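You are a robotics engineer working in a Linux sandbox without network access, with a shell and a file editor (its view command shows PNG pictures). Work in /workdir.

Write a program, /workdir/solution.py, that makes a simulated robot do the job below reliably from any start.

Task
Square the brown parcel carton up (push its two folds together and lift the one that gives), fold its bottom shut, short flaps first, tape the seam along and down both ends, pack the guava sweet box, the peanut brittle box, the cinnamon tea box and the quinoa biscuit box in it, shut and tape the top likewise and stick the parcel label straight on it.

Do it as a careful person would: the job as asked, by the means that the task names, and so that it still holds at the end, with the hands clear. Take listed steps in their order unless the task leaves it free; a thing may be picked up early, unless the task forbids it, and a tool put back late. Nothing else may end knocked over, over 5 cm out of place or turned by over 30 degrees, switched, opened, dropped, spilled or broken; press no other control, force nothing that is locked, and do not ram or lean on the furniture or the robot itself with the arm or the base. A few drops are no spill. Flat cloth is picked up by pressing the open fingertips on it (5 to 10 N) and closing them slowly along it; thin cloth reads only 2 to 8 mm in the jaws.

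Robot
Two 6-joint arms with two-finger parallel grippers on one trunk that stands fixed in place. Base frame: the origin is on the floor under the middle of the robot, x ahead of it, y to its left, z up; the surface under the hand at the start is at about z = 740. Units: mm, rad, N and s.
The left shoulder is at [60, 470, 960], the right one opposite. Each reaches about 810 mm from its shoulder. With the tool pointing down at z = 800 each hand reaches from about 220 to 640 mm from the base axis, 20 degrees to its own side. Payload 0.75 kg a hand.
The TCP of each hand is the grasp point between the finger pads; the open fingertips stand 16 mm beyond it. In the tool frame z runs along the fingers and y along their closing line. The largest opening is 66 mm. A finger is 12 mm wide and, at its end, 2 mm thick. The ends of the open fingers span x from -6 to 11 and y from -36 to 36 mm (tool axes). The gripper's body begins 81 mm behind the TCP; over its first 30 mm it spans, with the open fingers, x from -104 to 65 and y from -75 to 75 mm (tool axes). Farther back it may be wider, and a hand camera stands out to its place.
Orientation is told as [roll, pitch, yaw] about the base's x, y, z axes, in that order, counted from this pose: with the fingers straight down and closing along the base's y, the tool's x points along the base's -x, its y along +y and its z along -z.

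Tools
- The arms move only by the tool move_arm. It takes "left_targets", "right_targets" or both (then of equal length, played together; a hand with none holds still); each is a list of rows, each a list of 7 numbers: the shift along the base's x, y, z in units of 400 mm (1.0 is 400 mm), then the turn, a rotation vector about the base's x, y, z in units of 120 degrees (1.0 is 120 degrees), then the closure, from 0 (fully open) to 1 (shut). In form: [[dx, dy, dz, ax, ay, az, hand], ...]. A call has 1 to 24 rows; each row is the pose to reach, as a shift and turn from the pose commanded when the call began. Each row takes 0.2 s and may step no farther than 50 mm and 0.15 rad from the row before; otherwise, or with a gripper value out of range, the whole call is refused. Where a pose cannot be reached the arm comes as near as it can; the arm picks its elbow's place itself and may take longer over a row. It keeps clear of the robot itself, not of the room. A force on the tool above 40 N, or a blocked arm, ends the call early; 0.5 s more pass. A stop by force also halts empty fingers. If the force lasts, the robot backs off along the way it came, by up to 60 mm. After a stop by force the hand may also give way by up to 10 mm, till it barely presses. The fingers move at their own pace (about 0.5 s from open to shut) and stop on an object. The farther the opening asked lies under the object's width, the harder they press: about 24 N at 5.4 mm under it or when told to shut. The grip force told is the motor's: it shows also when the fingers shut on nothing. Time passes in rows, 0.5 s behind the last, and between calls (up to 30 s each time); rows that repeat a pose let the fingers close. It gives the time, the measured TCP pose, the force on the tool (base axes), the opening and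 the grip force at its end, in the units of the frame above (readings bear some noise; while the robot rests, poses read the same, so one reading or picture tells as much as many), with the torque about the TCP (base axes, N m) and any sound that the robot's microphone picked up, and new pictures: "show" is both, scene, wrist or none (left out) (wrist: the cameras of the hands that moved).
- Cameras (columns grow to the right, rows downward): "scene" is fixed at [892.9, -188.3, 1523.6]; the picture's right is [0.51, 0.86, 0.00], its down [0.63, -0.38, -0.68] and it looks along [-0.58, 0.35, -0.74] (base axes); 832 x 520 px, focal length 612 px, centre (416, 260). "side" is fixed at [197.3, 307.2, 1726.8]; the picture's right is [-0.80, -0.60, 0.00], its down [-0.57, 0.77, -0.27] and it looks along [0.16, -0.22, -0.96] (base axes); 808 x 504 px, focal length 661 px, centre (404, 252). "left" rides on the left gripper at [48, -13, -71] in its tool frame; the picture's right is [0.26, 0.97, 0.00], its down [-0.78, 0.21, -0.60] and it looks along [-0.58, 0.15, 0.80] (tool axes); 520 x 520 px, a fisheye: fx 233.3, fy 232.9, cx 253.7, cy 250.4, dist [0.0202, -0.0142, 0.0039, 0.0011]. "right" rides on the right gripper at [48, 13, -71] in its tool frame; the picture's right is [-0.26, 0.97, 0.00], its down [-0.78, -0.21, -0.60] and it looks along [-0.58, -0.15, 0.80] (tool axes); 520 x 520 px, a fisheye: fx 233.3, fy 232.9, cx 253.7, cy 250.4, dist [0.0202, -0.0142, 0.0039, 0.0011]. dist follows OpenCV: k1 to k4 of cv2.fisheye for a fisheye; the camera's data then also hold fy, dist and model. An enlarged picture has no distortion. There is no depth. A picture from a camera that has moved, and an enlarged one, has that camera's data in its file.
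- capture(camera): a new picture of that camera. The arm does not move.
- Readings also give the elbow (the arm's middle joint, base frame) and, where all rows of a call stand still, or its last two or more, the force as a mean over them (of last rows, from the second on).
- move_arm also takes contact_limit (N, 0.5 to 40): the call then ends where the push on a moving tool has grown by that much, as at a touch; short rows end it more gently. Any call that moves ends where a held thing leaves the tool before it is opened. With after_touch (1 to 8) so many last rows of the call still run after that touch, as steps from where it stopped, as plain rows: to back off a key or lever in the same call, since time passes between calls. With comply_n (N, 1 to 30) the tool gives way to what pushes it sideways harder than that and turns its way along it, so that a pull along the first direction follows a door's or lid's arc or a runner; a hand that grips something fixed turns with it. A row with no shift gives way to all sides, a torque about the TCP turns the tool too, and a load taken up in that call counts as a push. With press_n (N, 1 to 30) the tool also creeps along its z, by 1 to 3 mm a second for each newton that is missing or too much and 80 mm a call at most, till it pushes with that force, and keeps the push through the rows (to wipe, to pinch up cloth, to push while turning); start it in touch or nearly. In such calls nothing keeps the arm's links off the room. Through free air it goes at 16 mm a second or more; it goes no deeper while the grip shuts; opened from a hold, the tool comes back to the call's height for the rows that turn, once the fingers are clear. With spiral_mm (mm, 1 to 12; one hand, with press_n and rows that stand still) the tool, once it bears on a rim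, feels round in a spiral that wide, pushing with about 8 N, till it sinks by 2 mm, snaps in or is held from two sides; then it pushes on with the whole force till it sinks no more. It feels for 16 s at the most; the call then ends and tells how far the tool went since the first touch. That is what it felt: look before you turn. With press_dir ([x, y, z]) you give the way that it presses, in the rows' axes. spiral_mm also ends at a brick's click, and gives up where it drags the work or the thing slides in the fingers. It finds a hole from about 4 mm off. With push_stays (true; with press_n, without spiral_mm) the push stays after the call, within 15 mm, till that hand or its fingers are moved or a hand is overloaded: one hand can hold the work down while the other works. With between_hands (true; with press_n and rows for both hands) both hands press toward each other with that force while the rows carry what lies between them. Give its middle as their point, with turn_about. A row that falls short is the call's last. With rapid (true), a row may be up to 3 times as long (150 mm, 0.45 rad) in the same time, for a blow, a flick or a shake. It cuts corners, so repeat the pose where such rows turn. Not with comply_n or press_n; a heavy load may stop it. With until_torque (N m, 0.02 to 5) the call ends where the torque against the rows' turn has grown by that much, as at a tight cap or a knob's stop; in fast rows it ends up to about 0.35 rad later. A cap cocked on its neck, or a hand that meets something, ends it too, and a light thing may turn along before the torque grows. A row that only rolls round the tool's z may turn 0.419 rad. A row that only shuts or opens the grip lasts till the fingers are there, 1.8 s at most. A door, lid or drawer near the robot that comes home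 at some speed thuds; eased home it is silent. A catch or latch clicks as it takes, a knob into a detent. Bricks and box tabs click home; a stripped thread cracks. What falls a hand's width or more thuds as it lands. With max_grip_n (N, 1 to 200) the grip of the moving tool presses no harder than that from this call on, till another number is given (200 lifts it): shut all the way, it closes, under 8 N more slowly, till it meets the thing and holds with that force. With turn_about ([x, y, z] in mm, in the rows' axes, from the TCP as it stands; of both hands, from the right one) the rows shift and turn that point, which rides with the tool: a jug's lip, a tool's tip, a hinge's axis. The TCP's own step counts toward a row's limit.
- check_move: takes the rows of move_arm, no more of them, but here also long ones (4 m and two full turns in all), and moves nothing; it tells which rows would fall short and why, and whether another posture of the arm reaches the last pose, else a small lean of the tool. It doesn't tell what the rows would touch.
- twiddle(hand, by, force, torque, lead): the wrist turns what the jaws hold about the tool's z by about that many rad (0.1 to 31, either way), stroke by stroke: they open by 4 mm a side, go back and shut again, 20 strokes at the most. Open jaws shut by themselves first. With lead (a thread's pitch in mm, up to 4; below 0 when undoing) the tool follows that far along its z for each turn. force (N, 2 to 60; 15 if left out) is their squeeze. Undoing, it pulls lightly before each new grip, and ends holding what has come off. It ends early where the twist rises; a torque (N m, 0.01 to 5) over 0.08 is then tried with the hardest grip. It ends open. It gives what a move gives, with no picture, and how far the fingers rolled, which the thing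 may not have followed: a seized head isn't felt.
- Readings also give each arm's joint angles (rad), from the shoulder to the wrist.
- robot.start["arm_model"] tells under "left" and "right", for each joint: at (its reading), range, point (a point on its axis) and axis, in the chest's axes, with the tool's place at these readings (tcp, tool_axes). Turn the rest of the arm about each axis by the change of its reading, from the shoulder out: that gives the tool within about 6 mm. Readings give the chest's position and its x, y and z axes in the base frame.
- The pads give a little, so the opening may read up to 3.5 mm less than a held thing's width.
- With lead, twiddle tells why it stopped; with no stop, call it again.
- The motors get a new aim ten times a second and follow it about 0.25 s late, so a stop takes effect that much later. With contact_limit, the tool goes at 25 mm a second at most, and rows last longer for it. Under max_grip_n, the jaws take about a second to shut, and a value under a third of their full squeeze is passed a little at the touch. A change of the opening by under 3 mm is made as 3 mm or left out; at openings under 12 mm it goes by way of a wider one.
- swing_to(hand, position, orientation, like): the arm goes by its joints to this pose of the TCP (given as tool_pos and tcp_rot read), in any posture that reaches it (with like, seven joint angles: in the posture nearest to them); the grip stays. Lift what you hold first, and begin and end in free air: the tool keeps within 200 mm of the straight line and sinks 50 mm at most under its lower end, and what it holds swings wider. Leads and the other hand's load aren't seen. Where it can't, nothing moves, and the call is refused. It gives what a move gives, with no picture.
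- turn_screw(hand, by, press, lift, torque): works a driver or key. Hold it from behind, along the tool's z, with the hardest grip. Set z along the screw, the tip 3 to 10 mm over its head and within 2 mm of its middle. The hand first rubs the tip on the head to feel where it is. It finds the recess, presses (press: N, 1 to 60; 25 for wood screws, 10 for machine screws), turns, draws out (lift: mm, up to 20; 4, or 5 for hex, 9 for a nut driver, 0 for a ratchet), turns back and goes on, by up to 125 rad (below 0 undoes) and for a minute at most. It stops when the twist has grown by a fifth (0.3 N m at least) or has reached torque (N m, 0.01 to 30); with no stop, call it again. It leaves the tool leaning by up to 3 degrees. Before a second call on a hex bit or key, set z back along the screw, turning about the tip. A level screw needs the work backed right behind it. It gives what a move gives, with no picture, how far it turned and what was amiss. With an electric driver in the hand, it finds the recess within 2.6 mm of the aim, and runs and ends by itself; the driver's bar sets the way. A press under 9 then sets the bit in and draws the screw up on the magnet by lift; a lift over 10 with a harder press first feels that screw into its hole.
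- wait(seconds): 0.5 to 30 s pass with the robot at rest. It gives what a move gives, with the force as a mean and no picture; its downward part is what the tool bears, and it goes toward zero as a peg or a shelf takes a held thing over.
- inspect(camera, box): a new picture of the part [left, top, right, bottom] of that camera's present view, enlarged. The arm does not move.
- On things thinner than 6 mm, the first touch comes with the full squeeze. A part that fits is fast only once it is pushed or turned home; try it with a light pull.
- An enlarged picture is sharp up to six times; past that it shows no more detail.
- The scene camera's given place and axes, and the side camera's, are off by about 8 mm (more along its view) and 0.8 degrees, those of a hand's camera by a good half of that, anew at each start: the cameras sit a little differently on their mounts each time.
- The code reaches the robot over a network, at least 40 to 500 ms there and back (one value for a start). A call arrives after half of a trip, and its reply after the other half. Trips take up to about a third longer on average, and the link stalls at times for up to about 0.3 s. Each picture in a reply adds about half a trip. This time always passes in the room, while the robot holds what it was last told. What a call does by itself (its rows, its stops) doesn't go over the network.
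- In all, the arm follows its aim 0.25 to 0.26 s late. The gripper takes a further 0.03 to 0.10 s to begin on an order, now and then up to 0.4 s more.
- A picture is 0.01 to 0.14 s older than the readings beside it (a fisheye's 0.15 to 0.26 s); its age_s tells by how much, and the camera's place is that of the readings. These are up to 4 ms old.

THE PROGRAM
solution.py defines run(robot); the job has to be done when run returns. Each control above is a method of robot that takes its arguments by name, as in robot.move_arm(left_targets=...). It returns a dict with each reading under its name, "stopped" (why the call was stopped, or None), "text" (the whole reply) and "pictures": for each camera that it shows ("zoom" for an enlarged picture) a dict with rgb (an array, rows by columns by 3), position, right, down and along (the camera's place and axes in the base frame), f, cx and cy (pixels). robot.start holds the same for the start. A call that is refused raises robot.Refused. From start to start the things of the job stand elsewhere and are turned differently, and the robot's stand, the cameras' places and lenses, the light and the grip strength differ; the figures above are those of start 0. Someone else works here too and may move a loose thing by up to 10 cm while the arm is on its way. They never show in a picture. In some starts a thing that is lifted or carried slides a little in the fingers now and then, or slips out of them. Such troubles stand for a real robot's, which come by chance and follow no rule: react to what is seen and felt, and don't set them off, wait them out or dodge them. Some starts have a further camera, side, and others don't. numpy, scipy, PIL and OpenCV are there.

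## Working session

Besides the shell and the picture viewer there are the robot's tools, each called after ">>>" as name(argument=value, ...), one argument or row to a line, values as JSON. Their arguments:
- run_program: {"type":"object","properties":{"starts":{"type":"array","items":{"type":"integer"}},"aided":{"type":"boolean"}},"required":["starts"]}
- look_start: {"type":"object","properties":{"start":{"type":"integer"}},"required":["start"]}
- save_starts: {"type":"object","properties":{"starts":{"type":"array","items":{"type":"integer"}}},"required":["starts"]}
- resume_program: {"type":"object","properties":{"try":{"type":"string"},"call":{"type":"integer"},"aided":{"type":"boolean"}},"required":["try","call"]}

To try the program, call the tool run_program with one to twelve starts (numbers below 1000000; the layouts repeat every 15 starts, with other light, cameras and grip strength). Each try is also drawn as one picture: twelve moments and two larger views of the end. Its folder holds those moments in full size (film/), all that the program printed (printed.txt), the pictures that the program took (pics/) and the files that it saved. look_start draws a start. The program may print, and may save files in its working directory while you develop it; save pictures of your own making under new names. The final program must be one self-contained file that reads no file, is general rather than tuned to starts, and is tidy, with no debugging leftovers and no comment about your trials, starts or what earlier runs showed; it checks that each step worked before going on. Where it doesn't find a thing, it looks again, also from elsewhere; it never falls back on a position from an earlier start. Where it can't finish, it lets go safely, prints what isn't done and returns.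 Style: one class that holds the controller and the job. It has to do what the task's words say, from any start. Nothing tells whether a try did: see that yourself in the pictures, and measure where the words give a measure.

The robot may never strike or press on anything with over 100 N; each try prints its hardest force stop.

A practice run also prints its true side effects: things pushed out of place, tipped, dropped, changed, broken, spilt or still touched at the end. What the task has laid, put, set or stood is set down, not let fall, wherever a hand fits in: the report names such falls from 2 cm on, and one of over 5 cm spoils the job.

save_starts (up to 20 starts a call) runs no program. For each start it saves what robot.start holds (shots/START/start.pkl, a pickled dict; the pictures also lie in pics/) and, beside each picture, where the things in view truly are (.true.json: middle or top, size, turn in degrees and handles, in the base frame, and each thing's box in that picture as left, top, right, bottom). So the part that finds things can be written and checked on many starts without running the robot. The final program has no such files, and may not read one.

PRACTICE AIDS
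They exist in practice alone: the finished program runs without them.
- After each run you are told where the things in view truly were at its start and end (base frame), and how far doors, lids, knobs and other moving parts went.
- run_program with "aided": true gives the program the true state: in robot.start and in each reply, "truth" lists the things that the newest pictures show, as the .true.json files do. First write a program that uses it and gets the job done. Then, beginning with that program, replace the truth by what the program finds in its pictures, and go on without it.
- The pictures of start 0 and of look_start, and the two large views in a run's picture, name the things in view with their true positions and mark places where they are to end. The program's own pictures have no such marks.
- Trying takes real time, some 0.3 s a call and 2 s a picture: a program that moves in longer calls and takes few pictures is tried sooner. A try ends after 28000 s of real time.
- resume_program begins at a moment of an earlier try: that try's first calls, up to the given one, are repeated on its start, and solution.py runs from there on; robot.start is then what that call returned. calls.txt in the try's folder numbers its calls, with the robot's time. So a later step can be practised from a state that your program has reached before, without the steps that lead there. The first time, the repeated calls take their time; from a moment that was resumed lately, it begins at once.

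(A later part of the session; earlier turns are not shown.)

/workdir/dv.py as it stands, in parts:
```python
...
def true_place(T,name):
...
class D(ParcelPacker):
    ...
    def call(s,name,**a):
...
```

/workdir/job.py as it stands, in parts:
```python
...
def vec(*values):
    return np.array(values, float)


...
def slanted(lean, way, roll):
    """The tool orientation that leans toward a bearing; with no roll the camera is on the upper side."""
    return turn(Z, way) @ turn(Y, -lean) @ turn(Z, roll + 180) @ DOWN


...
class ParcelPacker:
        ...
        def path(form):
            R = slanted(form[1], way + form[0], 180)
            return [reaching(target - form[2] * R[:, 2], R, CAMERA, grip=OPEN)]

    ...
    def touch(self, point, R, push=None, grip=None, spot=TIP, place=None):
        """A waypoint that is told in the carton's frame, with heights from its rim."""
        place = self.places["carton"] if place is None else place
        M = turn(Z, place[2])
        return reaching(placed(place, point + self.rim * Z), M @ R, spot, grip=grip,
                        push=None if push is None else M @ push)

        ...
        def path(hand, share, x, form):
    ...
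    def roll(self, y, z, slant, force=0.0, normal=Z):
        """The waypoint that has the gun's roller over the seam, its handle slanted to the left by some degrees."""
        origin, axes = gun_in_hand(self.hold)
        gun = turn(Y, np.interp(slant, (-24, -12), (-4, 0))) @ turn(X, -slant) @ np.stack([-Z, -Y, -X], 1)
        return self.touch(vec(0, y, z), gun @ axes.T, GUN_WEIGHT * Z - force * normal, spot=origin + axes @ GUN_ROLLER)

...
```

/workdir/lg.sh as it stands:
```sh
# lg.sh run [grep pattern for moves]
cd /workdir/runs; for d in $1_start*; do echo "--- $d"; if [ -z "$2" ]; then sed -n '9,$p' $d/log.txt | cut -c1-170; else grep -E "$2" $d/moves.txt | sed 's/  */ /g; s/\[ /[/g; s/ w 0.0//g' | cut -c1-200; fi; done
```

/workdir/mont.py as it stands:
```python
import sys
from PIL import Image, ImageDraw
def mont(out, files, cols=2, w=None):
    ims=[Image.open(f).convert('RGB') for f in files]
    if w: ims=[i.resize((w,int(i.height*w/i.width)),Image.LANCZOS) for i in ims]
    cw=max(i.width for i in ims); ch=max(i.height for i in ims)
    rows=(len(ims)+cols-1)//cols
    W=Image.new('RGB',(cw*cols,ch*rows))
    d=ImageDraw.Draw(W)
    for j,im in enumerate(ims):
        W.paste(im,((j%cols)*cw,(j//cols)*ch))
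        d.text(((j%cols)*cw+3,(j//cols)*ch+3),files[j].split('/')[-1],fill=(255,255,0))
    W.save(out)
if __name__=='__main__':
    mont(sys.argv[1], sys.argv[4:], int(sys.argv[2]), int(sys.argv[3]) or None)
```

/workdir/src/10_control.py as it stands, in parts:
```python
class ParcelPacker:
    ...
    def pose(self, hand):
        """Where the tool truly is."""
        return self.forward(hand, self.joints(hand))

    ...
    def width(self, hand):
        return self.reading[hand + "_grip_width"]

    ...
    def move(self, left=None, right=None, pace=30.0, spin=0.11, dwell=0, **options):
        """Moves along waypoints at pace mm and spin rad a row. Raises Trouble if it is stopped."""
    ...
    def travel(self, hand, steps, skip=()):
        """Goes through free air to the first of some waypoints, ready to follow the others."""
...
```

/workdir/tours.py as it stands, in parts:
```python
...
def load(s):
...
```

```bash
cd /workdir && cat runs/072_start10/log.txt; bash lg.sh 072 . | awk '$1>178' | cut -c1-170
```

```text
resume /workdir/runs/068_start10/s06_126.ck
 126 == 6 fold the bottom's long flaps t=292/0
 130   loca carton 0 [423.5 265.8  -8.9] moved [-2.  -3.8 -0.4] err [ 2.4  0.8 -0.2] q70 s98 wall 87/87 b:73,73,0,0 t:?,0,1,?
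 175   loca carton 3 [424.8 262.5 -11.1] moved [ 1.2 -3.2 -2.2] err [-0.8  0.5 -0.7] q60 s97 wall 90/90 b:88,87,48,53 t:?,0,-0,1
 175 == 7 tape the bottom t=388/104
 179   loca carton 1 [425.  262.2 -11.2] moved [ 0.2 -0.2 -0.1] err [-0.6  0.2 -0.9] q66 s97 wall 90/90 b:88,87,48,53 t:?,0,-0,1
 181   loca gun 0 [479.8 565.   18.2] moved [0.  1.  0.1] err [ 0.   1.2 -0.8] q90 s89 
 184   conf gun 0 [476.8 563.   18.8] moved [-3.  -2.   0.5] err [-3.  -0.8 -0.2] q92 s96 
 191   hold [ 5.5 -0.5 54.9 -1. ] 7620
 208   hold [ 4.5 -1.8 54.9 -3.5] 7234
 237   loca carton 0 [427.  263.8 -10.1] moved [2.  1.5 1.1] err [ 1.5  1.7 -0.1] q70 s98 wall 90/90 b:90,90,90,90 t:?,0,0,?
 241   tape False [-11 -15 -19 -23 -26 -28 -27 -27 -24 -18 -24  -1  -1   0  -1]
 241   tape True [90 90 93 93 92 89 87 85 83 82 80 81 88 88 82]
 244   loca gun 0 [491.  571.8  17.2] moved [11.2  6.8 -1. ] err [ 0.   0.6 -0.8] q91 s91 
 247   conf gun 0 [488.2 570.2  17.6] moved [-2.8 -1.5  0.4] err [-2.7 -0.9 -0.4] q93 s96 
 253   hold [ 4.2  1.5 55.  -0.5] 7485
 279   loca carton 0 [428.  264.2 -10.4] moved [ 1.   0.5 -0.2] err [ 2.5  2.2 -0.3] q68 s98 wall 90/90 b:90,90,90,90 t:?,0,0,?
 283   tape False [-13 -17 -22 -25 -28 -30 -29 -30 -27 -20 -39  94  91  90  92]
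 283   tape True [91 93 93 93 91 90 88 86 85 84 84 82 87 86 84]
 286   loca gun 0 [492.2 569.2  20.5] moved [ 1.2 -2.5  3.2] err [ 1.9  1.1 -0.5] q91 s91 
 289   conf gun 0 [488.  567.2  21. ] moved [-4.2 -2.   0.5] err [-2.3 -0.9  0. ] q89 s96 
 295   hold [ 8.5 -1.5 54.  -1. ] 8329
 310 !! stopped in row 1 (left hand): the held thing left the tool; the commanded pose is now the measured one
 310 TROUBLE a move was cut short (stopped in row 1 (left hand): the held thing left the tool; the commanded pose is now the measured one) [('tape', 1311), ('move', 472), ('play', 55)]
 310 FAILED tape the bottom 
 310 END stage 7 t=774
180 travel 631 | l [-29.2 297. 2. ] lag [-1.5 0.3 -1.8] F [0.3 -0.1 2.6] w 66.0 
182 travel 631 | l [-7.3 399.5 -14.8] lag [-1.2 1.4 -1. ] F [0.4 0.1 2.1] w 53.0 
183 travel 631 | l [36.5 331.8 -72.9] lag [-1.7 -0.4 -1.7] F [-0.1 -0.8 2.1] w 53.0 
185 take_gun 1273 | l [39.4 331. -154.9] lag [1. -1.3 1. ] F [-1.8 -1.4 3.4] w 53.0 
186 grasp 1518 | l [39.1 331.7 -155. ] lag [0.8 -0.6 0.9] F [-3.2 -0.9 2.9] w 21.7 
187 take_gun 1279 | l [34.6 330. -77.3] lag [-3.6 -2.3 -6.1] F [0.7 -0.1 -8.9] w 21.7 
188 travel 631 | l [-60.6 487.2 -8.1] lag [-0.9 0.9 -4. ] F [1.7 0.3 -8.9] w 21.7 
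189 travel 631 | l [-30.8 392.2 111. ] lag [-0.1 -1.7 -3.5] F [1.6 1.4 -7.4] w 21.7 
190 travel 631 | l [8.9 183.1 292.1] lag [-0.3 0.4 -1.1] F [0.6 0.1 -7.5] w 21.7 
192 travel 631 | r [-19.1 -133.7 105. ] lag [0.2 -0.4 -0.2] F [-3.6 -7.4 -1.5] w 62.8 
193 travel 631 | r [-0.9 -107.9 98.3] lag [-0.9 0.1 1.3] F [0.4 3.1 1.9] w 62.8 
194 tape_left 1326 | r [-1. -88. 54.9] lag [-1.1 -0. 0.9] F [-4.4 -8.5 0.3] w 62.8 
195 tape_left 1327 | r [-1.3 -87.4 6.4] lag [-1.3 0.6 4.3] F [0.2 1.1 14.7] w 46.0 
196 tape_left 1330 | l [7.7 1.4 204.1] lag [0.4 -1. 1.4] F [0.5 -0.2 -1.6] w 21.7 
197 tape_left 1331 heard: rip | l [8.2 1.8 192.6] lag [0.8 -0.6 1.9] F [2.4 -1.3 7.7] w 21.7 
198 tape_left 1332 heard: rip, rip | l [6. 103.6 191. ] lag [-1.4 -1.5 6.1] F [0.4 -0.4 3.2] w 21.7 
199 tape_left 1332 heard: rip | l [6.7 190.9 164.8] lag [-0.4 -0. -2.9] F [-3.3 -3.1 -2.8] w 21.7 
200 tape_left 1335 | l [6.4 236.9 132.7] lag [-0.7 -1.7 -2.2] F [-3.6 -2.5 -3.7] w 21.7 
201 tape_left 1335 | l [7.9 269.1 92.5] lag [0.9 -5.8 0.2] F [-3.5 -2.9 -0.6] w 21.7 
202 tape_left 1335 | l [8.4 284.7 50.6] lag [1.5 -8.9 3.1] F [-2. -3.9 1.8] w 21.7 
203 tape_left 1337 | l [12.7 285. 10.9] lag [5.6 -8.1 10.7] F [-1.9 -2.7 9.7] w 24.5 
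204 tape_left 1338 | l [8.8 314.1 120.3] lag [1.4 2.8 -1.5] F [0.6 1.9 -7.3] w 22.2 
205 tape_left 1338 heard: snap | l [9.1 283.8 240.1] lag [1.8 -0.4 -1. ] F [1.1 2. -6.3] w 22.1 
206 tape 1311 | r [-6.9 -123.8 54.9] lag [1.1 1.4 -2.1] F [4.5 10.5 -0.5] w 46.1 
207 travel 631 | l [8. 180.9 283.5] lag [0.8 1.8 -0.8] F [4.4 2.3 0.4] w 22.0 
209 travel 631 | r [-72.7 -91. 53.7] lag [0.3 -1. 1.8] F [-0.8 -10. -0.7] w 20.2 
210 tape_right 1351 | r [-58.3 -73.6 9.6] lag [-0.3 1.3 7.5] F [-2.3 -3.1 18.6] w 19.1 
211 tape_right 1352 | l [8.2 -90. 213. ] lag [-0.3 -0.7 -0.3] F [-3.2 3.2 -7.7] w 21.8 
212 tape_right 1352 | l [-3.6 -238.7 97.2] lag [-1.9 -3.5 -3.2] F [5.1 -11.2 -3.1] w 21.7 
213 tape_right 1355 | l [-1. -208.6 100.2] lag [0.8 2.6 -0.2] F [5. -12.7 -2.2] w 21.8 
214 tape_right 1358 | l [-2.1 -204.6 100.2] lag [-0.4 0.6 -0.2] F [5.2 -12. -2.4] w 22.0 
215 tape_right 1358 | l [-3.2 -201. 101.1] lag [-1.5 0.2 0.8] F [4. -13.7 -3. ] w 22.3 
216 tape_right 1358 | l [-1.3 -196.2 111.3] lag [0.5 2.2 -1.1] F [1.1 -6.2 -7.3] w 22.6 
217 tape_right 1358 heard: rip | l [-2.3 -195. 123.8] lag [-0.6 1.7 -0.5] F [1.5 -7.7 -7.6] w 22.6 
218 tape_right 1358 heard: rip | l [-2.6 -194.3 138.5] lag [-0.9 1.6 2.1] F [2.7 -8.8 -5.1] w 22.6 
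219 tape_right 1358 | l [-2. -194.4 146.7] lag [-0.4 1.7 0.3] F [-0.4 -6.7 -7.5] w 22.6 
220 tape_right 1359 heard: rip | l [5. -194.9 177.6] lag [-1.6 -1.8 -1.8] F [5.8 -8.8 -0.7] w 21.7 
221 tape_right 1359 | l [7.6 -123. 197.5] lag [-1. -1.5 -1.4] F [5.9 -5.4 -0.9] w 21.7 
222 tape_right 1360 heard: rip | l [2.9 -112.2 181.4] lag [-5.2 -6.1 -10.1] F [5.8 -6.5 -1.6] w 21.7 
223 tape_right 1361 heard: rip, rip | l [3.8 29.5 199.3] lag [-4.9 -3.1 7.4] F [3.2 -2.3 7.3] w 22.1 
224 tape_right 1362 heard: rip, snap | l [6.2 246.4 285.2] lag [-2.3 -2.5 -0.3] F [-4.7 -2.6 -9.3] w 21.7 
225 tape 1311 | r [-65.7 -112.5 54. ] lag [0.1 -0.2 -3. ] F [0.3 11.3 -0.8] w 20.2 
226 travel 631 | l [-21. 443. 141.1] lag [0.4 -0. -0. ] F [0.2 -0.3 -2.1] w 21.7 
227 travel 631 | l [44.9 406.4 66.2] lag [0.2 -1.9 -0.3] F [0.2 -0.9 -2.4] w 21.7 
228 travel 631 | l [36.8 329.6 -72.2] lag [-1.5 -2.6 -1. ] F [1.6 0.7 -0.9] w 21.7 
229 put_back 1532 | l [40.3 335.3 -153.8] lag [1.9 3. 1.1] F [-3.1 -2.2 2.9] w 21.7 
230 release 1526 | l [41.4 335.8 -153.4] lag [3. 3.4 1.4] F [-3.3 -1.1 2.8] w 45.7 
231 put_back 1534 | l [39.7 334.4 -70.9] lag [1.3 2.1 0. ] F [1.1 0.4 -5.4] w 45.7 
232 travel 631 | l [44.4 265.9 108.5] lag [1. -0.3 -1.4] F [1.5 0.6 -3.9] w 65.8 
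233 travel 631 | l [-57.9 21.2 150.3] lag [0. 1.2 -0.1] F [0.5 0.5 -2.8] w 65.8 
234 travel 631 | r [-77.6 -87.4 158.1] lag [-1.1 0.8 -2.1] F [1.7 6.5 -3.4] w 65.6 
235 travel 631 | r [-46.5 -166.1 85.2] lag [-1.5 0.1 -2.6] F [2.5 7.1 -1.2] w 65.6 
238 travel 631 | l [-0.6 168.1 162.2] lag [-0.5 0.4 1. ] F [-4.4 -2.3 -3.1] w 65.8 
240 travel 631 | r [-0.6 -208.9 204.8] lag [-0.6 1.1 1.2] F [-3.7 -8.1 -4.8] w 65.6 
242 travel 631 | l [-3.8 246.9 45. ] lag [-0.5 1. 0.9] F [6.4 2.5 0.7] w 65.8 
243 travel 631 | l [-23.6 295.8 4. ] lag [0.1 -0.4 0.1] F [4.1 1.5 0.2] w 65.8 
245 travel 631 | l [1.9 396.1 -18.6] lag [-2.2 1.9 -0.4] F [-0.2 0.7 2.4] w 52.7 
246 travel 631 | l [51.8 337. -73. ] lag [-1.1 -1.3 -1.9] F [-0.2 -1.3 2.4] w 52.7 
248 take_gun 1273 | l [53.9 338.9 -155.7] lag [0.9 0.6 0.3] F [-2.5 -0.8 2.6] w 52.7 
249 grasp 1518 | l [55.6 338.5 -154.8] lag [2.6 0.2 1. ] F [-3.7 -2.9 4.7] w 21.7 
250 take_gun 1279 | l [52.6 336.6 -73.1] lag [-0.3 -1.7 -2.1] F [3.4 1.2 -9.1] w 21.7 
251 travel 631 | l [23.5 398. 139.1] lag [0.3 0.4 -3.6] F [1.6 1. -7.7] w 21.7 
252 travel 631 | l [10.3 184.3 291.1] lag [1.1 1.5 -2.2] F [0.3 0.7 -6.8] w 21.7 
254 travel 631 | r [-2.2 -144. 149.7] lag [0. 0.8 5.8] F [-1. -2.4 1. ] w 62.6 
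255 travel 631 | r [1.3 -106.9 101.7] lag [1.2 1. 4.5] F [-1.7 -1.4 2.3] w 62.6 
256 tape_left 1326 | r [-0.6 -88.7 54.3] lag [-0.6 -0.6 0.4] F [-3.9 -9.6 0.2] w 62.6 
257 tape_left 1327 | r [-1.3 -87.2 6.3] lag [-1.3 0.7 4.1] F [2.8 5.3 16.1] w 46.6 
258 tape_left 1330 | l [3.5 3.3 205.9] lag [-1.7 0.7 2. ] F [-0.2 0.5 -1.5] w 21.7 
259 tape_left 1331 heard: rip | l [3.7 3.3 191.3] lag [-1.6 0.6 -0.5] F [3.7 -2.1 6.3] w 21.7 
260 tape_left 1332 heard: rip, rip | l [3.6 104. 189.7] lag [-1.7 -1.4 3.7] F [2. 0.3 2.5] w 21.7 
261 tape_left 1332 heard: rip | l [2.5 191.2 166.2] lag [-2.5 -0.7 -2.4] F [-3.1 -2.3 -3. ] w 21.7 
262 tape_left 1335 | l [4.7 239.5 133.9] lag [-0.4 -0.2 -1.6] F [-3.7 -3.9 -4.2] w 21.7 
263 tape_left 1335 | l [5.2 272.2 92.1] lag [0.1 -3.9 -0.5] F [-5. -4.3 -3.1] w 21.7 
264 tape_left 1335 | l [6.4 289.1 51. ] lag [1.5 -5.7 3.6] F [-3.5 -2.8 -1.5] w 21.7 
265 tape_left 1337 heard: rip | l [6.3 291.5 2.2] lag [1.2 -2.9 3.1] F [-3.2 1. -1.3] w 21.8 
266 tape_left 1338 | l [6. 312.2 116.3] lag [0.8 0. 1.7] F [-0.4 0.5 -8.3] w 21.8 
267 tape_left 1338 heard: snap | l [5.2 283.7 245.6] lag [-0.2 -1.1 3.4] F [0.5 1. -5.9] w 21.8 
268 tape 1311 | r [-10.4 -125.5 53. ] lag [-1.7 -0.3 -4. ] F [4.7 10. -0.8] w 46.6 
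269 travel 631 | l [-18.8 484.2 84.3] lag [-0.7 -0.3 0. ] F [0.7 -0.6 -1.2] w 21.7 
270 travel 631 | l [51.7 337.7 -72.4] lag [-1.2 -0.7 -1.3] F [0.7 1.6 -0.6] w 21.7 
271 put_back 1532 | l [54. 338.9 -153.7] lag [1.1 0.4 1.2] F [-4.4 -2.7 3.2] w 21.7 
272 release 1526 | l [55.5 337.8 -153.5] lag [2.5 -0.6 1.4] F [-2.3 -2.1 1.7] w 45.7 
273 put_back 1534 | l [52.6 337.9 -71.1] lag [-0.4 -0.4 -0.1] F [2.1 -0.1 -4. ] w 45.7 
274 travel 631 | l [45.2 250.7 105.4] lag [-0.9 1.3 1.5] F [1.1 1.5 -2.7] w 65.8 
275 travel 631 | l [-58.2 20.3 151.1] lag [-0.5 -0.6 0.7] F [0.8 0.1 -2.4] w 65.8 
276 travel 631 | r [-30.7 -148.2 66.4] lag [-0.1 0. -2.5] F [4.3 8.4 -0.6] w 65.6 
277 travel 631 | r [-48.1 -165. 85.5] lag [0.2 0.1 -2.4] F [2.9 8.9 -0.4] w 65.6 
280 travel 631 | l [-1.2 167.9 161.6] lag [-1.2 0.3 0.4] F [-5.6 -2.5 -2.8] w 65.8 
282 travel 631 | r [-0.4 -209.3 203.9] lag [-0.4 0.8 0.3] F [-4.9 -7.3 -3.8] w 65.6 
284 travel 631 | l [0.6 250. 42.5] lag [-0.6 -0.2 -1.1] F [5.2 3.6 0.2] w 65.8 
285 travel 631 | l [-16. 303.3 3.9] lag [-0. -0.6 0.1] F [5.3 2. -0.9] w 65.8 
287 travel 631 | l [5. 399.7 -17.6] lag [-1.5 0.9 -0.4] F [0.3 0.5 2.1] w 52.7 
288 travel 631 | l [50. 337.7 -72.3] lag [-1.3 0.4 -1.2] F [0.2 0.4 1.6] w 52.7 
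290 take_gun 1273 | l [52. 337.6 -153.9] lag [0.7 0.2 2.1] F [-3. -2. 3.2] w 52.7 
291 grasp 1518 | l [53. 337.3 -154.4] lag [1.6 -0. 1.4] F [-2.9 -0.6 4.1] w 21.7 
292 take_gun 1279 | l [50.9 336.3 -75.2] lag [-0.4 -1. -4.2] F [4.8 1.4 -10. ] w 21.7 
293 travel 631 | l [21.7 400.1 139.5] lag [0.2 -0.3 -5.1] F [1.7 0.5 -8.1] w 21.7 
294 travel 631 | l [9.7 182. 290.3] lag [0.6 -0.6 -3. ] F [1.5 -0. -6.6] w 21.7 
296 travel 631 | r [-1.1 -144.3 149.6] lag [1.1 0.5 5.7] F [0.1 -0.2 1.5] w 62.6 
297 travel 631 | r [2.1 -106.6 102.2] lag [2. 1.3 5. ] F [0.4 0.9 1.4] w 62.6 
298 tape_left 1326 | r [0.8 -89.6 52. ] lag [0.8 -1.6 -1.9] F [-5. -8.1 -1. ] w 62.6 
299 tape_left 1327 | r [-1.3 -88.7 6.2] lag [-1.3 -0.7 4.1] F [2.2 3.2 14.8] w 46.6 
300 tape_left 1330 | l [8.6 2.8 205.4] lag [-0. 1. 5.5] F [-0.2 -0.1 -1.1] w 21.7 
301 tape_left 1331 heard: rip | l [9.5 2.9 190.6] lag [1. 1. 2.7] F [2.4 -0.9 7.9] w 21.7 
302 tape_left 1332 heard: rip, rip | l [7.9 102.8 188.9] lag [-0.7 -1.4 6.6] F [1.8 -1.4 5.6] w 21.7 
303 tape_left 1332 heard: rip | l [6.7 189.8 163.5] lag [-1.6 0.8 -2. ] F [-3.5 -2.6 -3. ] w 21.7 
304 tape_left 1335 | l [7.9 236.9 131.8] lag [-0.4 0.7 -1.6] F [-3.8 -3.2 -3.1] w 21.7 
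305 tape_left 1335 | l [8.2 270.9 92. ] lag [-0.1 -1.3 0.6] F [-3. -4.5 -3.1] w 21.7 
306 tape_left 1335 | l [8.7 287. 50.8] lag [0.4 -3.8 3.8] F [-4.5 -1.8 0.2] w 21.7 
307 tape_left 1337 | l [11.4 294.8 12.9] lag [2.6 4.4 13.1] F [-2.2 3.1 9.9] w 23.4 
308 tape_left 1338 | l [9.2 311.7 122.7] lag [0.7 2.8 2.4] F [1.4 1.3 -7.6] w 22.0 
309 tape_left 1338 heard: snap | l [8.3 284.6 243.7] lag [-0.3 1.6 5.2] F [1.4 2.1 -3.8] w 24.8 
310 tape 1311 heard: thud | r [-3.3 -89.8 6.7] lag [0. 0. 0.] F [-2.8 -4.1 1. ] w 46.6 
```

View /workdir/runs/072_start10/film.png

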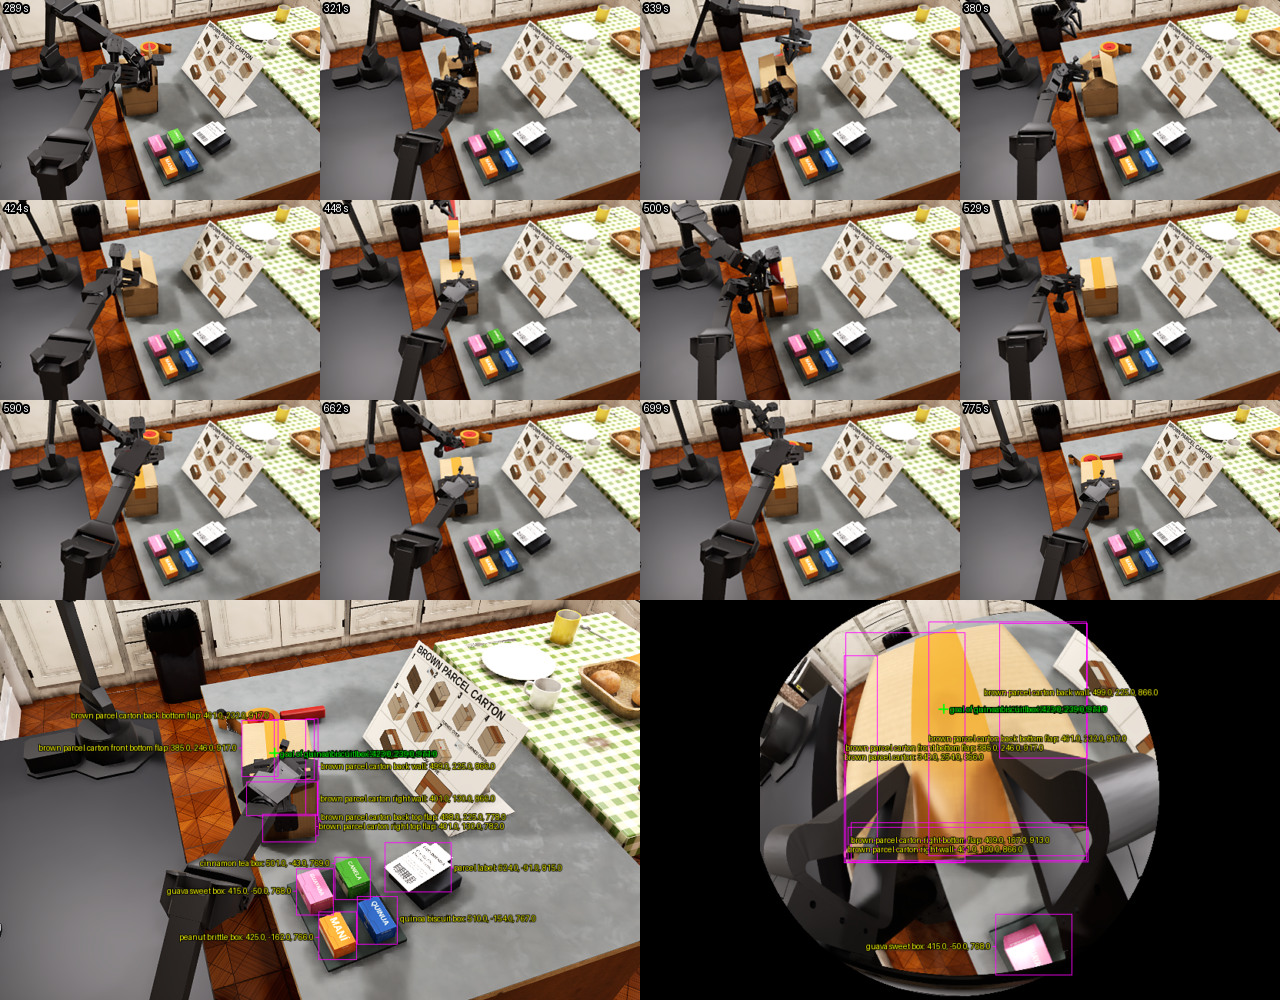

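```bash
cd /workdir && cat > solution.py <<'E'
import sys; sys.path.insert(0,'/workdir')
from dv import *
def run(robot):
    d=D(robot,'/workdir/runs/072_start10/view0295.pkl'); s=d
    s.hold=vec(8.5,-1.5,54,-1)
    def pk(tag):
        for cam in('scene','left'):
            r=s.call('capture',camera=cam)
        g=s.T.get('red tape gun'); p,R=s.pose('left')
        print(tag,s.width('left'),s.reading['left_grasp_force'],g and R.T@(vec(*g['centre'])-p),g and {k:v for k,v in g.items() if k not in('name','box','centre')} if tag=='a' else '',true_place(s.T,'carton'))
        cv2.imwrite(f'{tag}.png',np.hstack([s.call('capture',camera='scene')['pictures']['scene']['rgb'][:,100:620],r['pictures']['left']['rgb']])[...,::-1])
    hold, R = vec(0, -88, 2), slanted(54, 90, 0)
    down = [s.touch(hold + vec(0, back, up), R, -force * Z, grip)
                for back, up, force, grip in ((-20, 95, 0, 0.05), (0, 52, 0, 0.05), (0, 35, 2, 0.05), (0, 18, 4, 0.2), (0, 0, 10, 0.3))]
    s.travel("right", down)
    s.move(right=down[1], pace=15)
    s.move(right=down[2:], pace=6, dwell=2)
    s.move([s.roll(40, 60, 12), s.roll(4, 26, 10)], pace=20)
    s.move(s.roll(4, 14, 10, 6), pace=4, dwell=1)
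    s.move([s.roll(80, 14, 10, 6), s.roll(104, 14, 40, 6)], pace=6, spin=0.06, dwell=1)
    edge = [(vec(0, np.sin(a), np.cos(a)), slant, force) for a, slant, force in ((0, 55, 4), (0.52, 65, 3), (1.05, 75, 3), (1.57, 85, 5))]
    s.move([s.roll(109 + 14.5 * n[1], 14.5 * n[2], slant, force, n) for n, slant, force in edge], pace=3, spin=0.06, dwell=1)
    pk('a')
    s.move([s.roll(123, z, 85, 6, Y) for z in (-8, -48)], pace=4, dwell=1)
    pk('b')
    for i,w in enumerate([(150, -46, 75),(200, 20, 50),(220,45,37),(240, 70, 25)]):
        s.move(s.roll(*w), pace=12); pk(f'c{i}')
E
cat > t31.py <<'E'
import pickle,cv2,numpy as np,sys
ims=[]
for f in sys.argv[1:]:
    v=pickle.load(open(f,'rb')); ims.append(cv2.imdecode(v[1],1))
n=min(3,len(ims))
while len(ims)%n: ims.append(0*ims[0])
cv2.imwrite('v/m.png',np.vstack([np.hstack(ims[i:i+n]) for i in range(0,len(ims),n)]))
E
python t31.py runs/072_start10/view0{239,241,281}.pkl
```

```text
(no output)
```

View /workdir/v/m.png

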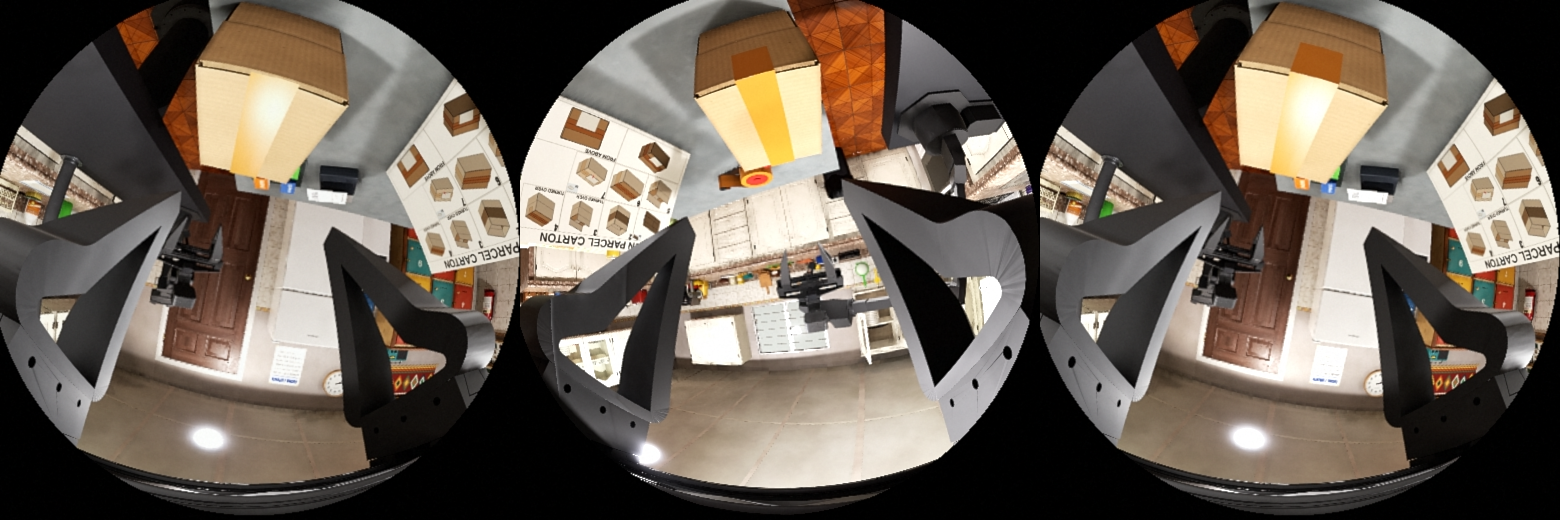

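>>> resume_program(
  try="072_start10",
  call=295,
  aided=true,
)

```text
start 10: the program ran to its end; ended at 776 s after 34 calls; force stops 0; side effects: parcel back bottom is still touched; parcel front bottom is still touched; picture: runs/073_start10/film.png
truly, at the start (base frame, mm): guava sweet box middle [415.0, -50.0, 768.0], turned -85.0 degrees; brown parcel carton inside top [499.0, 308.0, 818.0], turned -96.0 degrees; peanut brittle box middle [425.0, -162.0, 766.0], turned -85.0 degrees; cinnamon tea box middle [501.0, -43.0, 769.0], turned -85.0 degrees; quinoa biscuit box middle [510.0, -154.0, 767.0], turned -85.0 degrees; parcel label middle [624.0, -91.0, 815.0], turned -74.0 degrees; brown parcel carton front bottom flap middle [455.0, 313.0, 742.0], turned to 0.0 degrees (shut 90.0, open 0.0); brown parcel carton left bottom flap middle [462.0, 347.0, 748.0], turned to 0.0 degrees (shut 90.0, open 0.0); brown parcel carton back bottom flap middle [439.0, 163.0, 751.0], turned to 0.0 degrees (shut 90.0, open 0.0); brown parcel carton right bottom flap middle [440.0, 128.0, 744.0], turned to -0.0 degrees (shut 90.0, open 0.0); brown parcel carton left wall middle [547.0, 338.0, 748.0], turned to 2.0 degrees (shut 90.0, open 0.0); brown parcel carton back wall middle [528.0, 154.0, 751.0], turned to 178.0 degrees (shut 90.0, open 0.0); brown parcel carton right wall middle [524.0, 119.0, 744.0], turned to 2.0 degrees (shut 90.0, open 0.0); brown parcel carton left top flap middle [631.0, 330.0, 748.0], turned to 0.0 degrees (shut 90.0, open 0.0); brown parcel carton front top flap middle [631.0, 294.0, 742.0], turned to 0.0 degrees (shut 90.0, open 0.0); brown parcel carton back top flap middle [616.0, 145.0, 751.0], turned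 to 0.0 degrees (shut 90.0, open 0.0)
truly, at the end (base frame, mm): brown parcel carton middle [364.0, 253.0, 866.0], turned -102.0 degrees; guava sweet box middle [415.0, -50.0, 768.0], turned -85.0 degrees; brown parcel carton inside top [440.0, 237.0, 911.0], turned -102.0 degrees; peanut brittle box middle [425.0, -162.0, 766.0], turned -85.0 degrees; cinnamon tea box middle [501.0, -43.0, 769.0], turned -85.0 degrees; quinoa biscuit box middle [510.0, -154.0, 767.0], turned -85.0 degrees; parcel label middle [624.0, -91.0, 815.0], turned -74.0 degrees; brown parcel carton right bottom flap middle [425.0, 166.0, 913.0], turned to 90.0 degrees (shut 90.0, open 0.0); brown parcel carton right wall middle [417.0, 128.0, 866.0], turned to 90.3 degrees (shut 90.0, open 0.0); brown parcel carton front bottom flap middle [402.0, 245.0, 917.0], turned to 90.3 degrees (shut 90.0, open 0.0); brown parcel carton back bottom flap middle [478.0, 231.0, 917.0], turned to 90.3 degrees (shut 90.0, open 0.0); brown parcel carton back wall middle [515.0, 223.0, 866.0], turned to 89.7 degrees (shut 90.0, open 0.0); brown parcel carton left bottom flap middle [455.0, 310.0, 913.0], turned to 90.0 degrees (shut 90.0, open 0.0); brown parcel carton right top flap middle [417.0, 128.0, 782.0], turned to 0.0 degrees (shut 90.0, open 0.0); brown parcel carton front top flap middle [364.0, 253.0, 778.0], turned to 0.0 degrees (shut 90.0, open 0.0); brown parcel carton back top flap middle [515.0, 223.0, 778.0], turned to 0.5 degrees (shut 90.0, open 0.0)
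truly, parts that move: brown parcel carton front bottom flap turns from 90 (shut) to 0 (open) degrees: 0 at the start, -0.7 to 90.3 on the way, 90.3 at the end; brown parcel carton left bottom flap turns from 90 (shut) to 0 (open) degrees: 0 at the start, 0 to 105.6 on the way, 90 at the end; brown parcel carton back bottom flap turns from 90 (shut) to 0 (open) degrees: 0 at the start, 0 to 90.3 on the way, 90.3 at the end; brown parcel carton right bottom flap turns from 90 (shut) to 0 (open) degrees: -0 at the start, -0 to 98.5 on the way, 90 at the end; brown parcel carton left wall turns from 90 (shut) to 0 (open) degrees: 2 at the start, 2 to 90.6 on the way, 90.3 at the end; brown parcel carton back wall turns from 90 (shut) to 0 (open) degrees: 178 at the start, 89.4 to 178 on the way, 89.7 at the end; brown parcel carton right wall turns from 90 (shut) to 0 (open) degrees: 2 at the start, 2 to 90.6 on the way, 90.3 at the end; brown parcel carton left top flap turns from 90 (shut) to 0 (open) degrees: 0 at the start, 0 to 0 on the way, -0 at the end
resume /workdir/runs/072_start10/view0295.pkl
a 0.0 23.0 None None [439.6 237.8 -11.7]
b 0.0 24.0 None  [439.7 237.7 -11.7]
c0 0.0 23.5 None  [439.6 237.8 -11.7]
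c1 0.0 22.9 None  [439.6 237.8 -11.7]
c2 0.0 23.5 None  [439.6 237.8 -11.7]
c3 0.0 23.4 None  [439.6 237.8 -11.7]
```

```bash
cd /workdir && bash lg.sh 073 . | cut -c1-150; cat runs/073_start10/calls.txt | sed -n '290,312p' | tr '\n' ';'; python mont.py v/m.png 1 1040 runs/073_start10/a.png; ls runs/073_start10/film
```

```text
--- 073_start10
296 travel 631 | r [-3. -144.1 132.9] lag [-1.1 0.9 -10.8] F [-2.8 -6.1 -0.3] w 62.6 
297 travel 631 | r [0.6 -106.6 87.9] lag [0.6 1.5 -9.1] F [-2.5 -5.5 -0.6] w 62.6 
298 run 16 | r [0.1 -89.1 43.6] lag [0.2 -0.9 -10.1] F [-4.6 -8.6 -0.1] w 62.6 
299 run 17 | r [-0.9 -86.2 6.3] lag [-0.9 1.8 4.2] F [1.1 1.5 16.2] w 46.6 
300 run 18 | l [-3. -71.3 253.7] lag [-16.8 -66.7 44.5] F [0.3 0.7 2.7] 
301 run 19 | l [-4.4 -71.2 233.9] lag [-18.1 -66.6 37. ] F [-0.1 -1.4 1.9] 
302 run 20 | l [-7.8 28.6 231.6] lag [-21.3 -69.9 39.5] F [2.9 -0.4 0.9] 
303 run 20 | l [-8.7 122.1 220.1] lag [-22.3 -65.7 43.4] F [1. -0.9 1.9] 
304 run 22 | l [-7.3 172.3 186.5] lag [-20.9 -65.9 41.8] F [1.1 0.3 1.8] 
305 run 22 | l [-7.4 208.4 144.9] lag [-20.9 -68.6 43.2] F [0.1 -0.7 2.9] 
306 run 22 | l [-7. 223.6 95.6] lag [-20.4 -74.1 39.7] F [-2.2 -1.9 2.5] 
310 run 24 | l [-6. 220.5 44.3] lag [-19.5 -76.5 36.6] F [-1.6 -1.3 3.5] 
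314 run 27 | l [-7.5 249.8 84. ] lag [-21.2 -62.5 44.7] F [-0.5 -1.3 -3.5] 
318 run 27 | l [-9.6 242.9 216.6] lag [-23.2 -68.1 50.5] F [0.7 0.4 -2.5] 
322 run 27 | l [-10.7 226.9 262.5] lag [-24.4 -68.4 50.2] F [-0.1 -0.1 -3.5] 
326 run 27 | l [-11. 209.3 301.5] lag [-24.7 -69.5 52.1] F [0.3 0.5 -2.8] 
290 708.2 s move_arm;291 710.6 s move_arm;292 712.8 s move_arm;293 718.0 s move_arm;294 722.8 s move_arm;295 722.9 s capture;296 727.1 s move_arm;297 730.9 s move_arm;298 732.3 s move_arm;299 735.1 s move_arm;300 738.0 s move_arm;301 739.4 s move_arm;302 743.6 s move_arm;303 747.6 s move_arm;304 752.6 s move_arm;305 757.4 s move_arm;306 761.8 s move_arm;307 761.9 s capture;308 762.1 s capture;309 762.3 s capture;310 765.8 s move_arm;311 765.9 s capture;312 766.0 s capture;00_289s.png
01_339s.png
02_380s.png
03_448s.png
04_529s.png
05_625s.png
06_697s.png
07_762s.png
08_768s.png
09_771s.png
10_774s.png
11_776s.png
```

View /workdir/runs/073_start10/film.png

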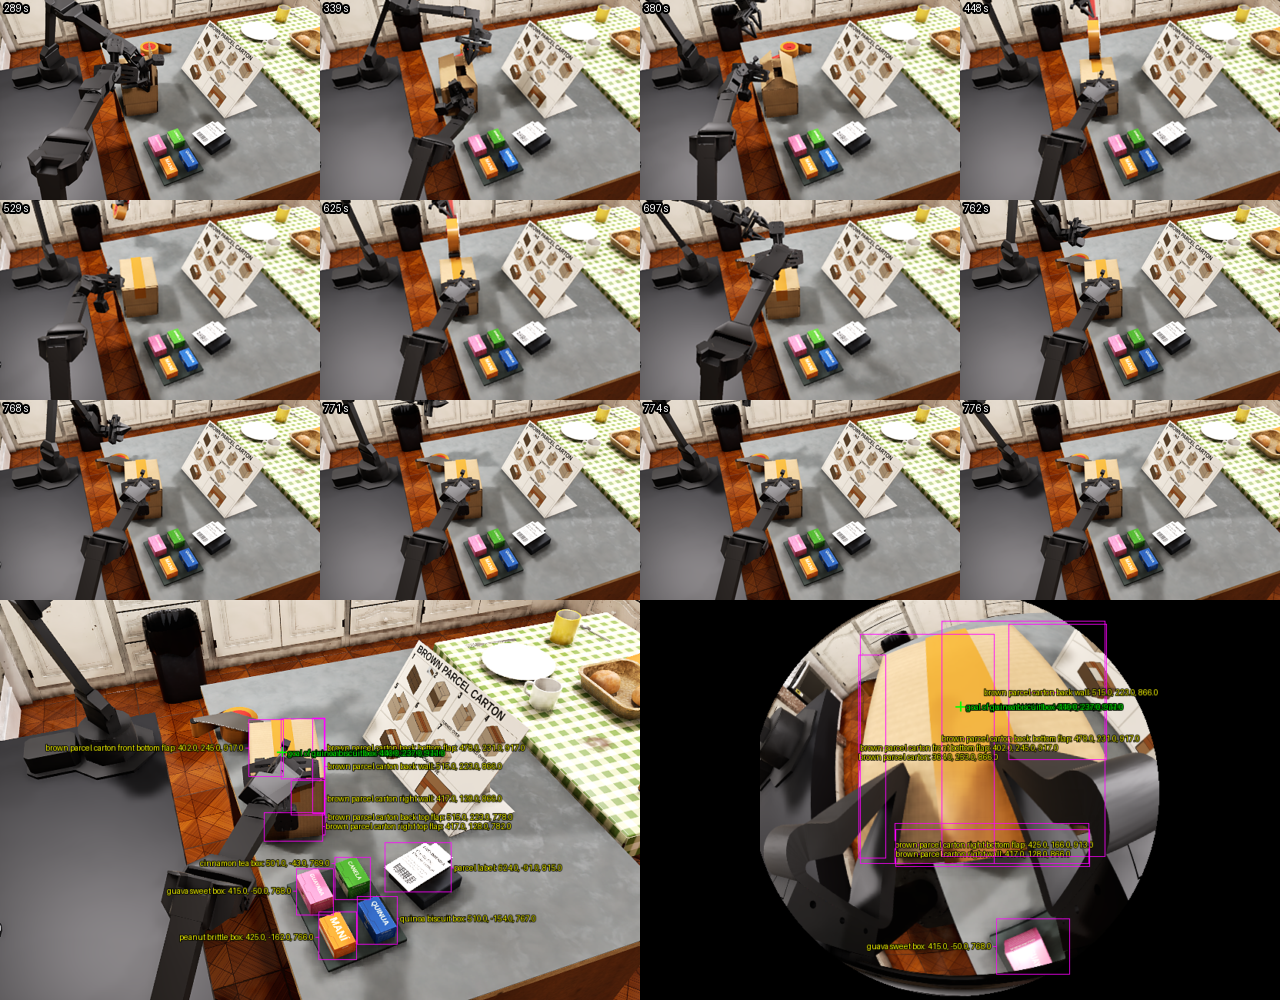

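```bash
cd /workdir && python - <<'E'
import pickle
for n in (181,191,208,253,295):
    T=pickle.load(open(f'runs/072_start10/view{n:04d}.pkl','rb'))[3]
    print(n,{k:v for k,v in T.items() if 'gun' in k or 'tape' in k})
E
python t31.py runs/072_start10/view0{191,208,295}.pkl; python mont.py v/m2.png 2 832 runs/072_start10/film/11* runs/073_start10/film/11*
```

```text
181 {'red tape gun': {'name': 'red tape gun', 'centre': [556.0, 608.0, 769.0], 'size': [307.0, 125.0, 58.0], 'yaw': 19.0, 'tilt': 0, 'foot_top_z': [740.0, 798.0], 'handles': [[473.0, 561.0, 769.0]]}}
191 {'red tape gun': {'name': 'red tape gun', 'centre': [457.0, 415.0, 1182.0], 'size': [307.0, 125.0, 58.0], 'yaw': -101.0, 'tilt': 90, 'foot_top_z': [1017.0, 1348.0], 'handles': [[466.0, 463.0, 1264.0]]}}
208 {'red tape gun': {'name': 'red tape gun', 'centre': [454.0, 414.0, 1172.0], 'size': [307.0, 125.0, 58.0], 'yaw': -107.0, 'tilt': 88, 'foot_top_z': [1006.0, 1338.0], 'handles': [[465.0, 458.0, 1255.0]]}}
253 {'red tape gun': {'name': 'red tape gun', 'centre': [458.0, 418.0, 1182.0], 'size': [307.0, 125.0, 58.0], 'yaw': -97.0, 'tilt': 91, 'foot_top_z': [1016.0, 1348.0], 'handles': [[465.0, 466.0, 1264.0]]}}
295 {'red tape gun': {'name': 'red tape gun', 'centre': [458.0, 417.0, 1182.0], 'size': [307.0, 125.0, 58.0], 'yaw': -104.0, 'tilt': 89, 'foot_top_z': [1016.0, 1348.0], 'handles': [[469.0, 464.0, 1264.0]]}}
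```

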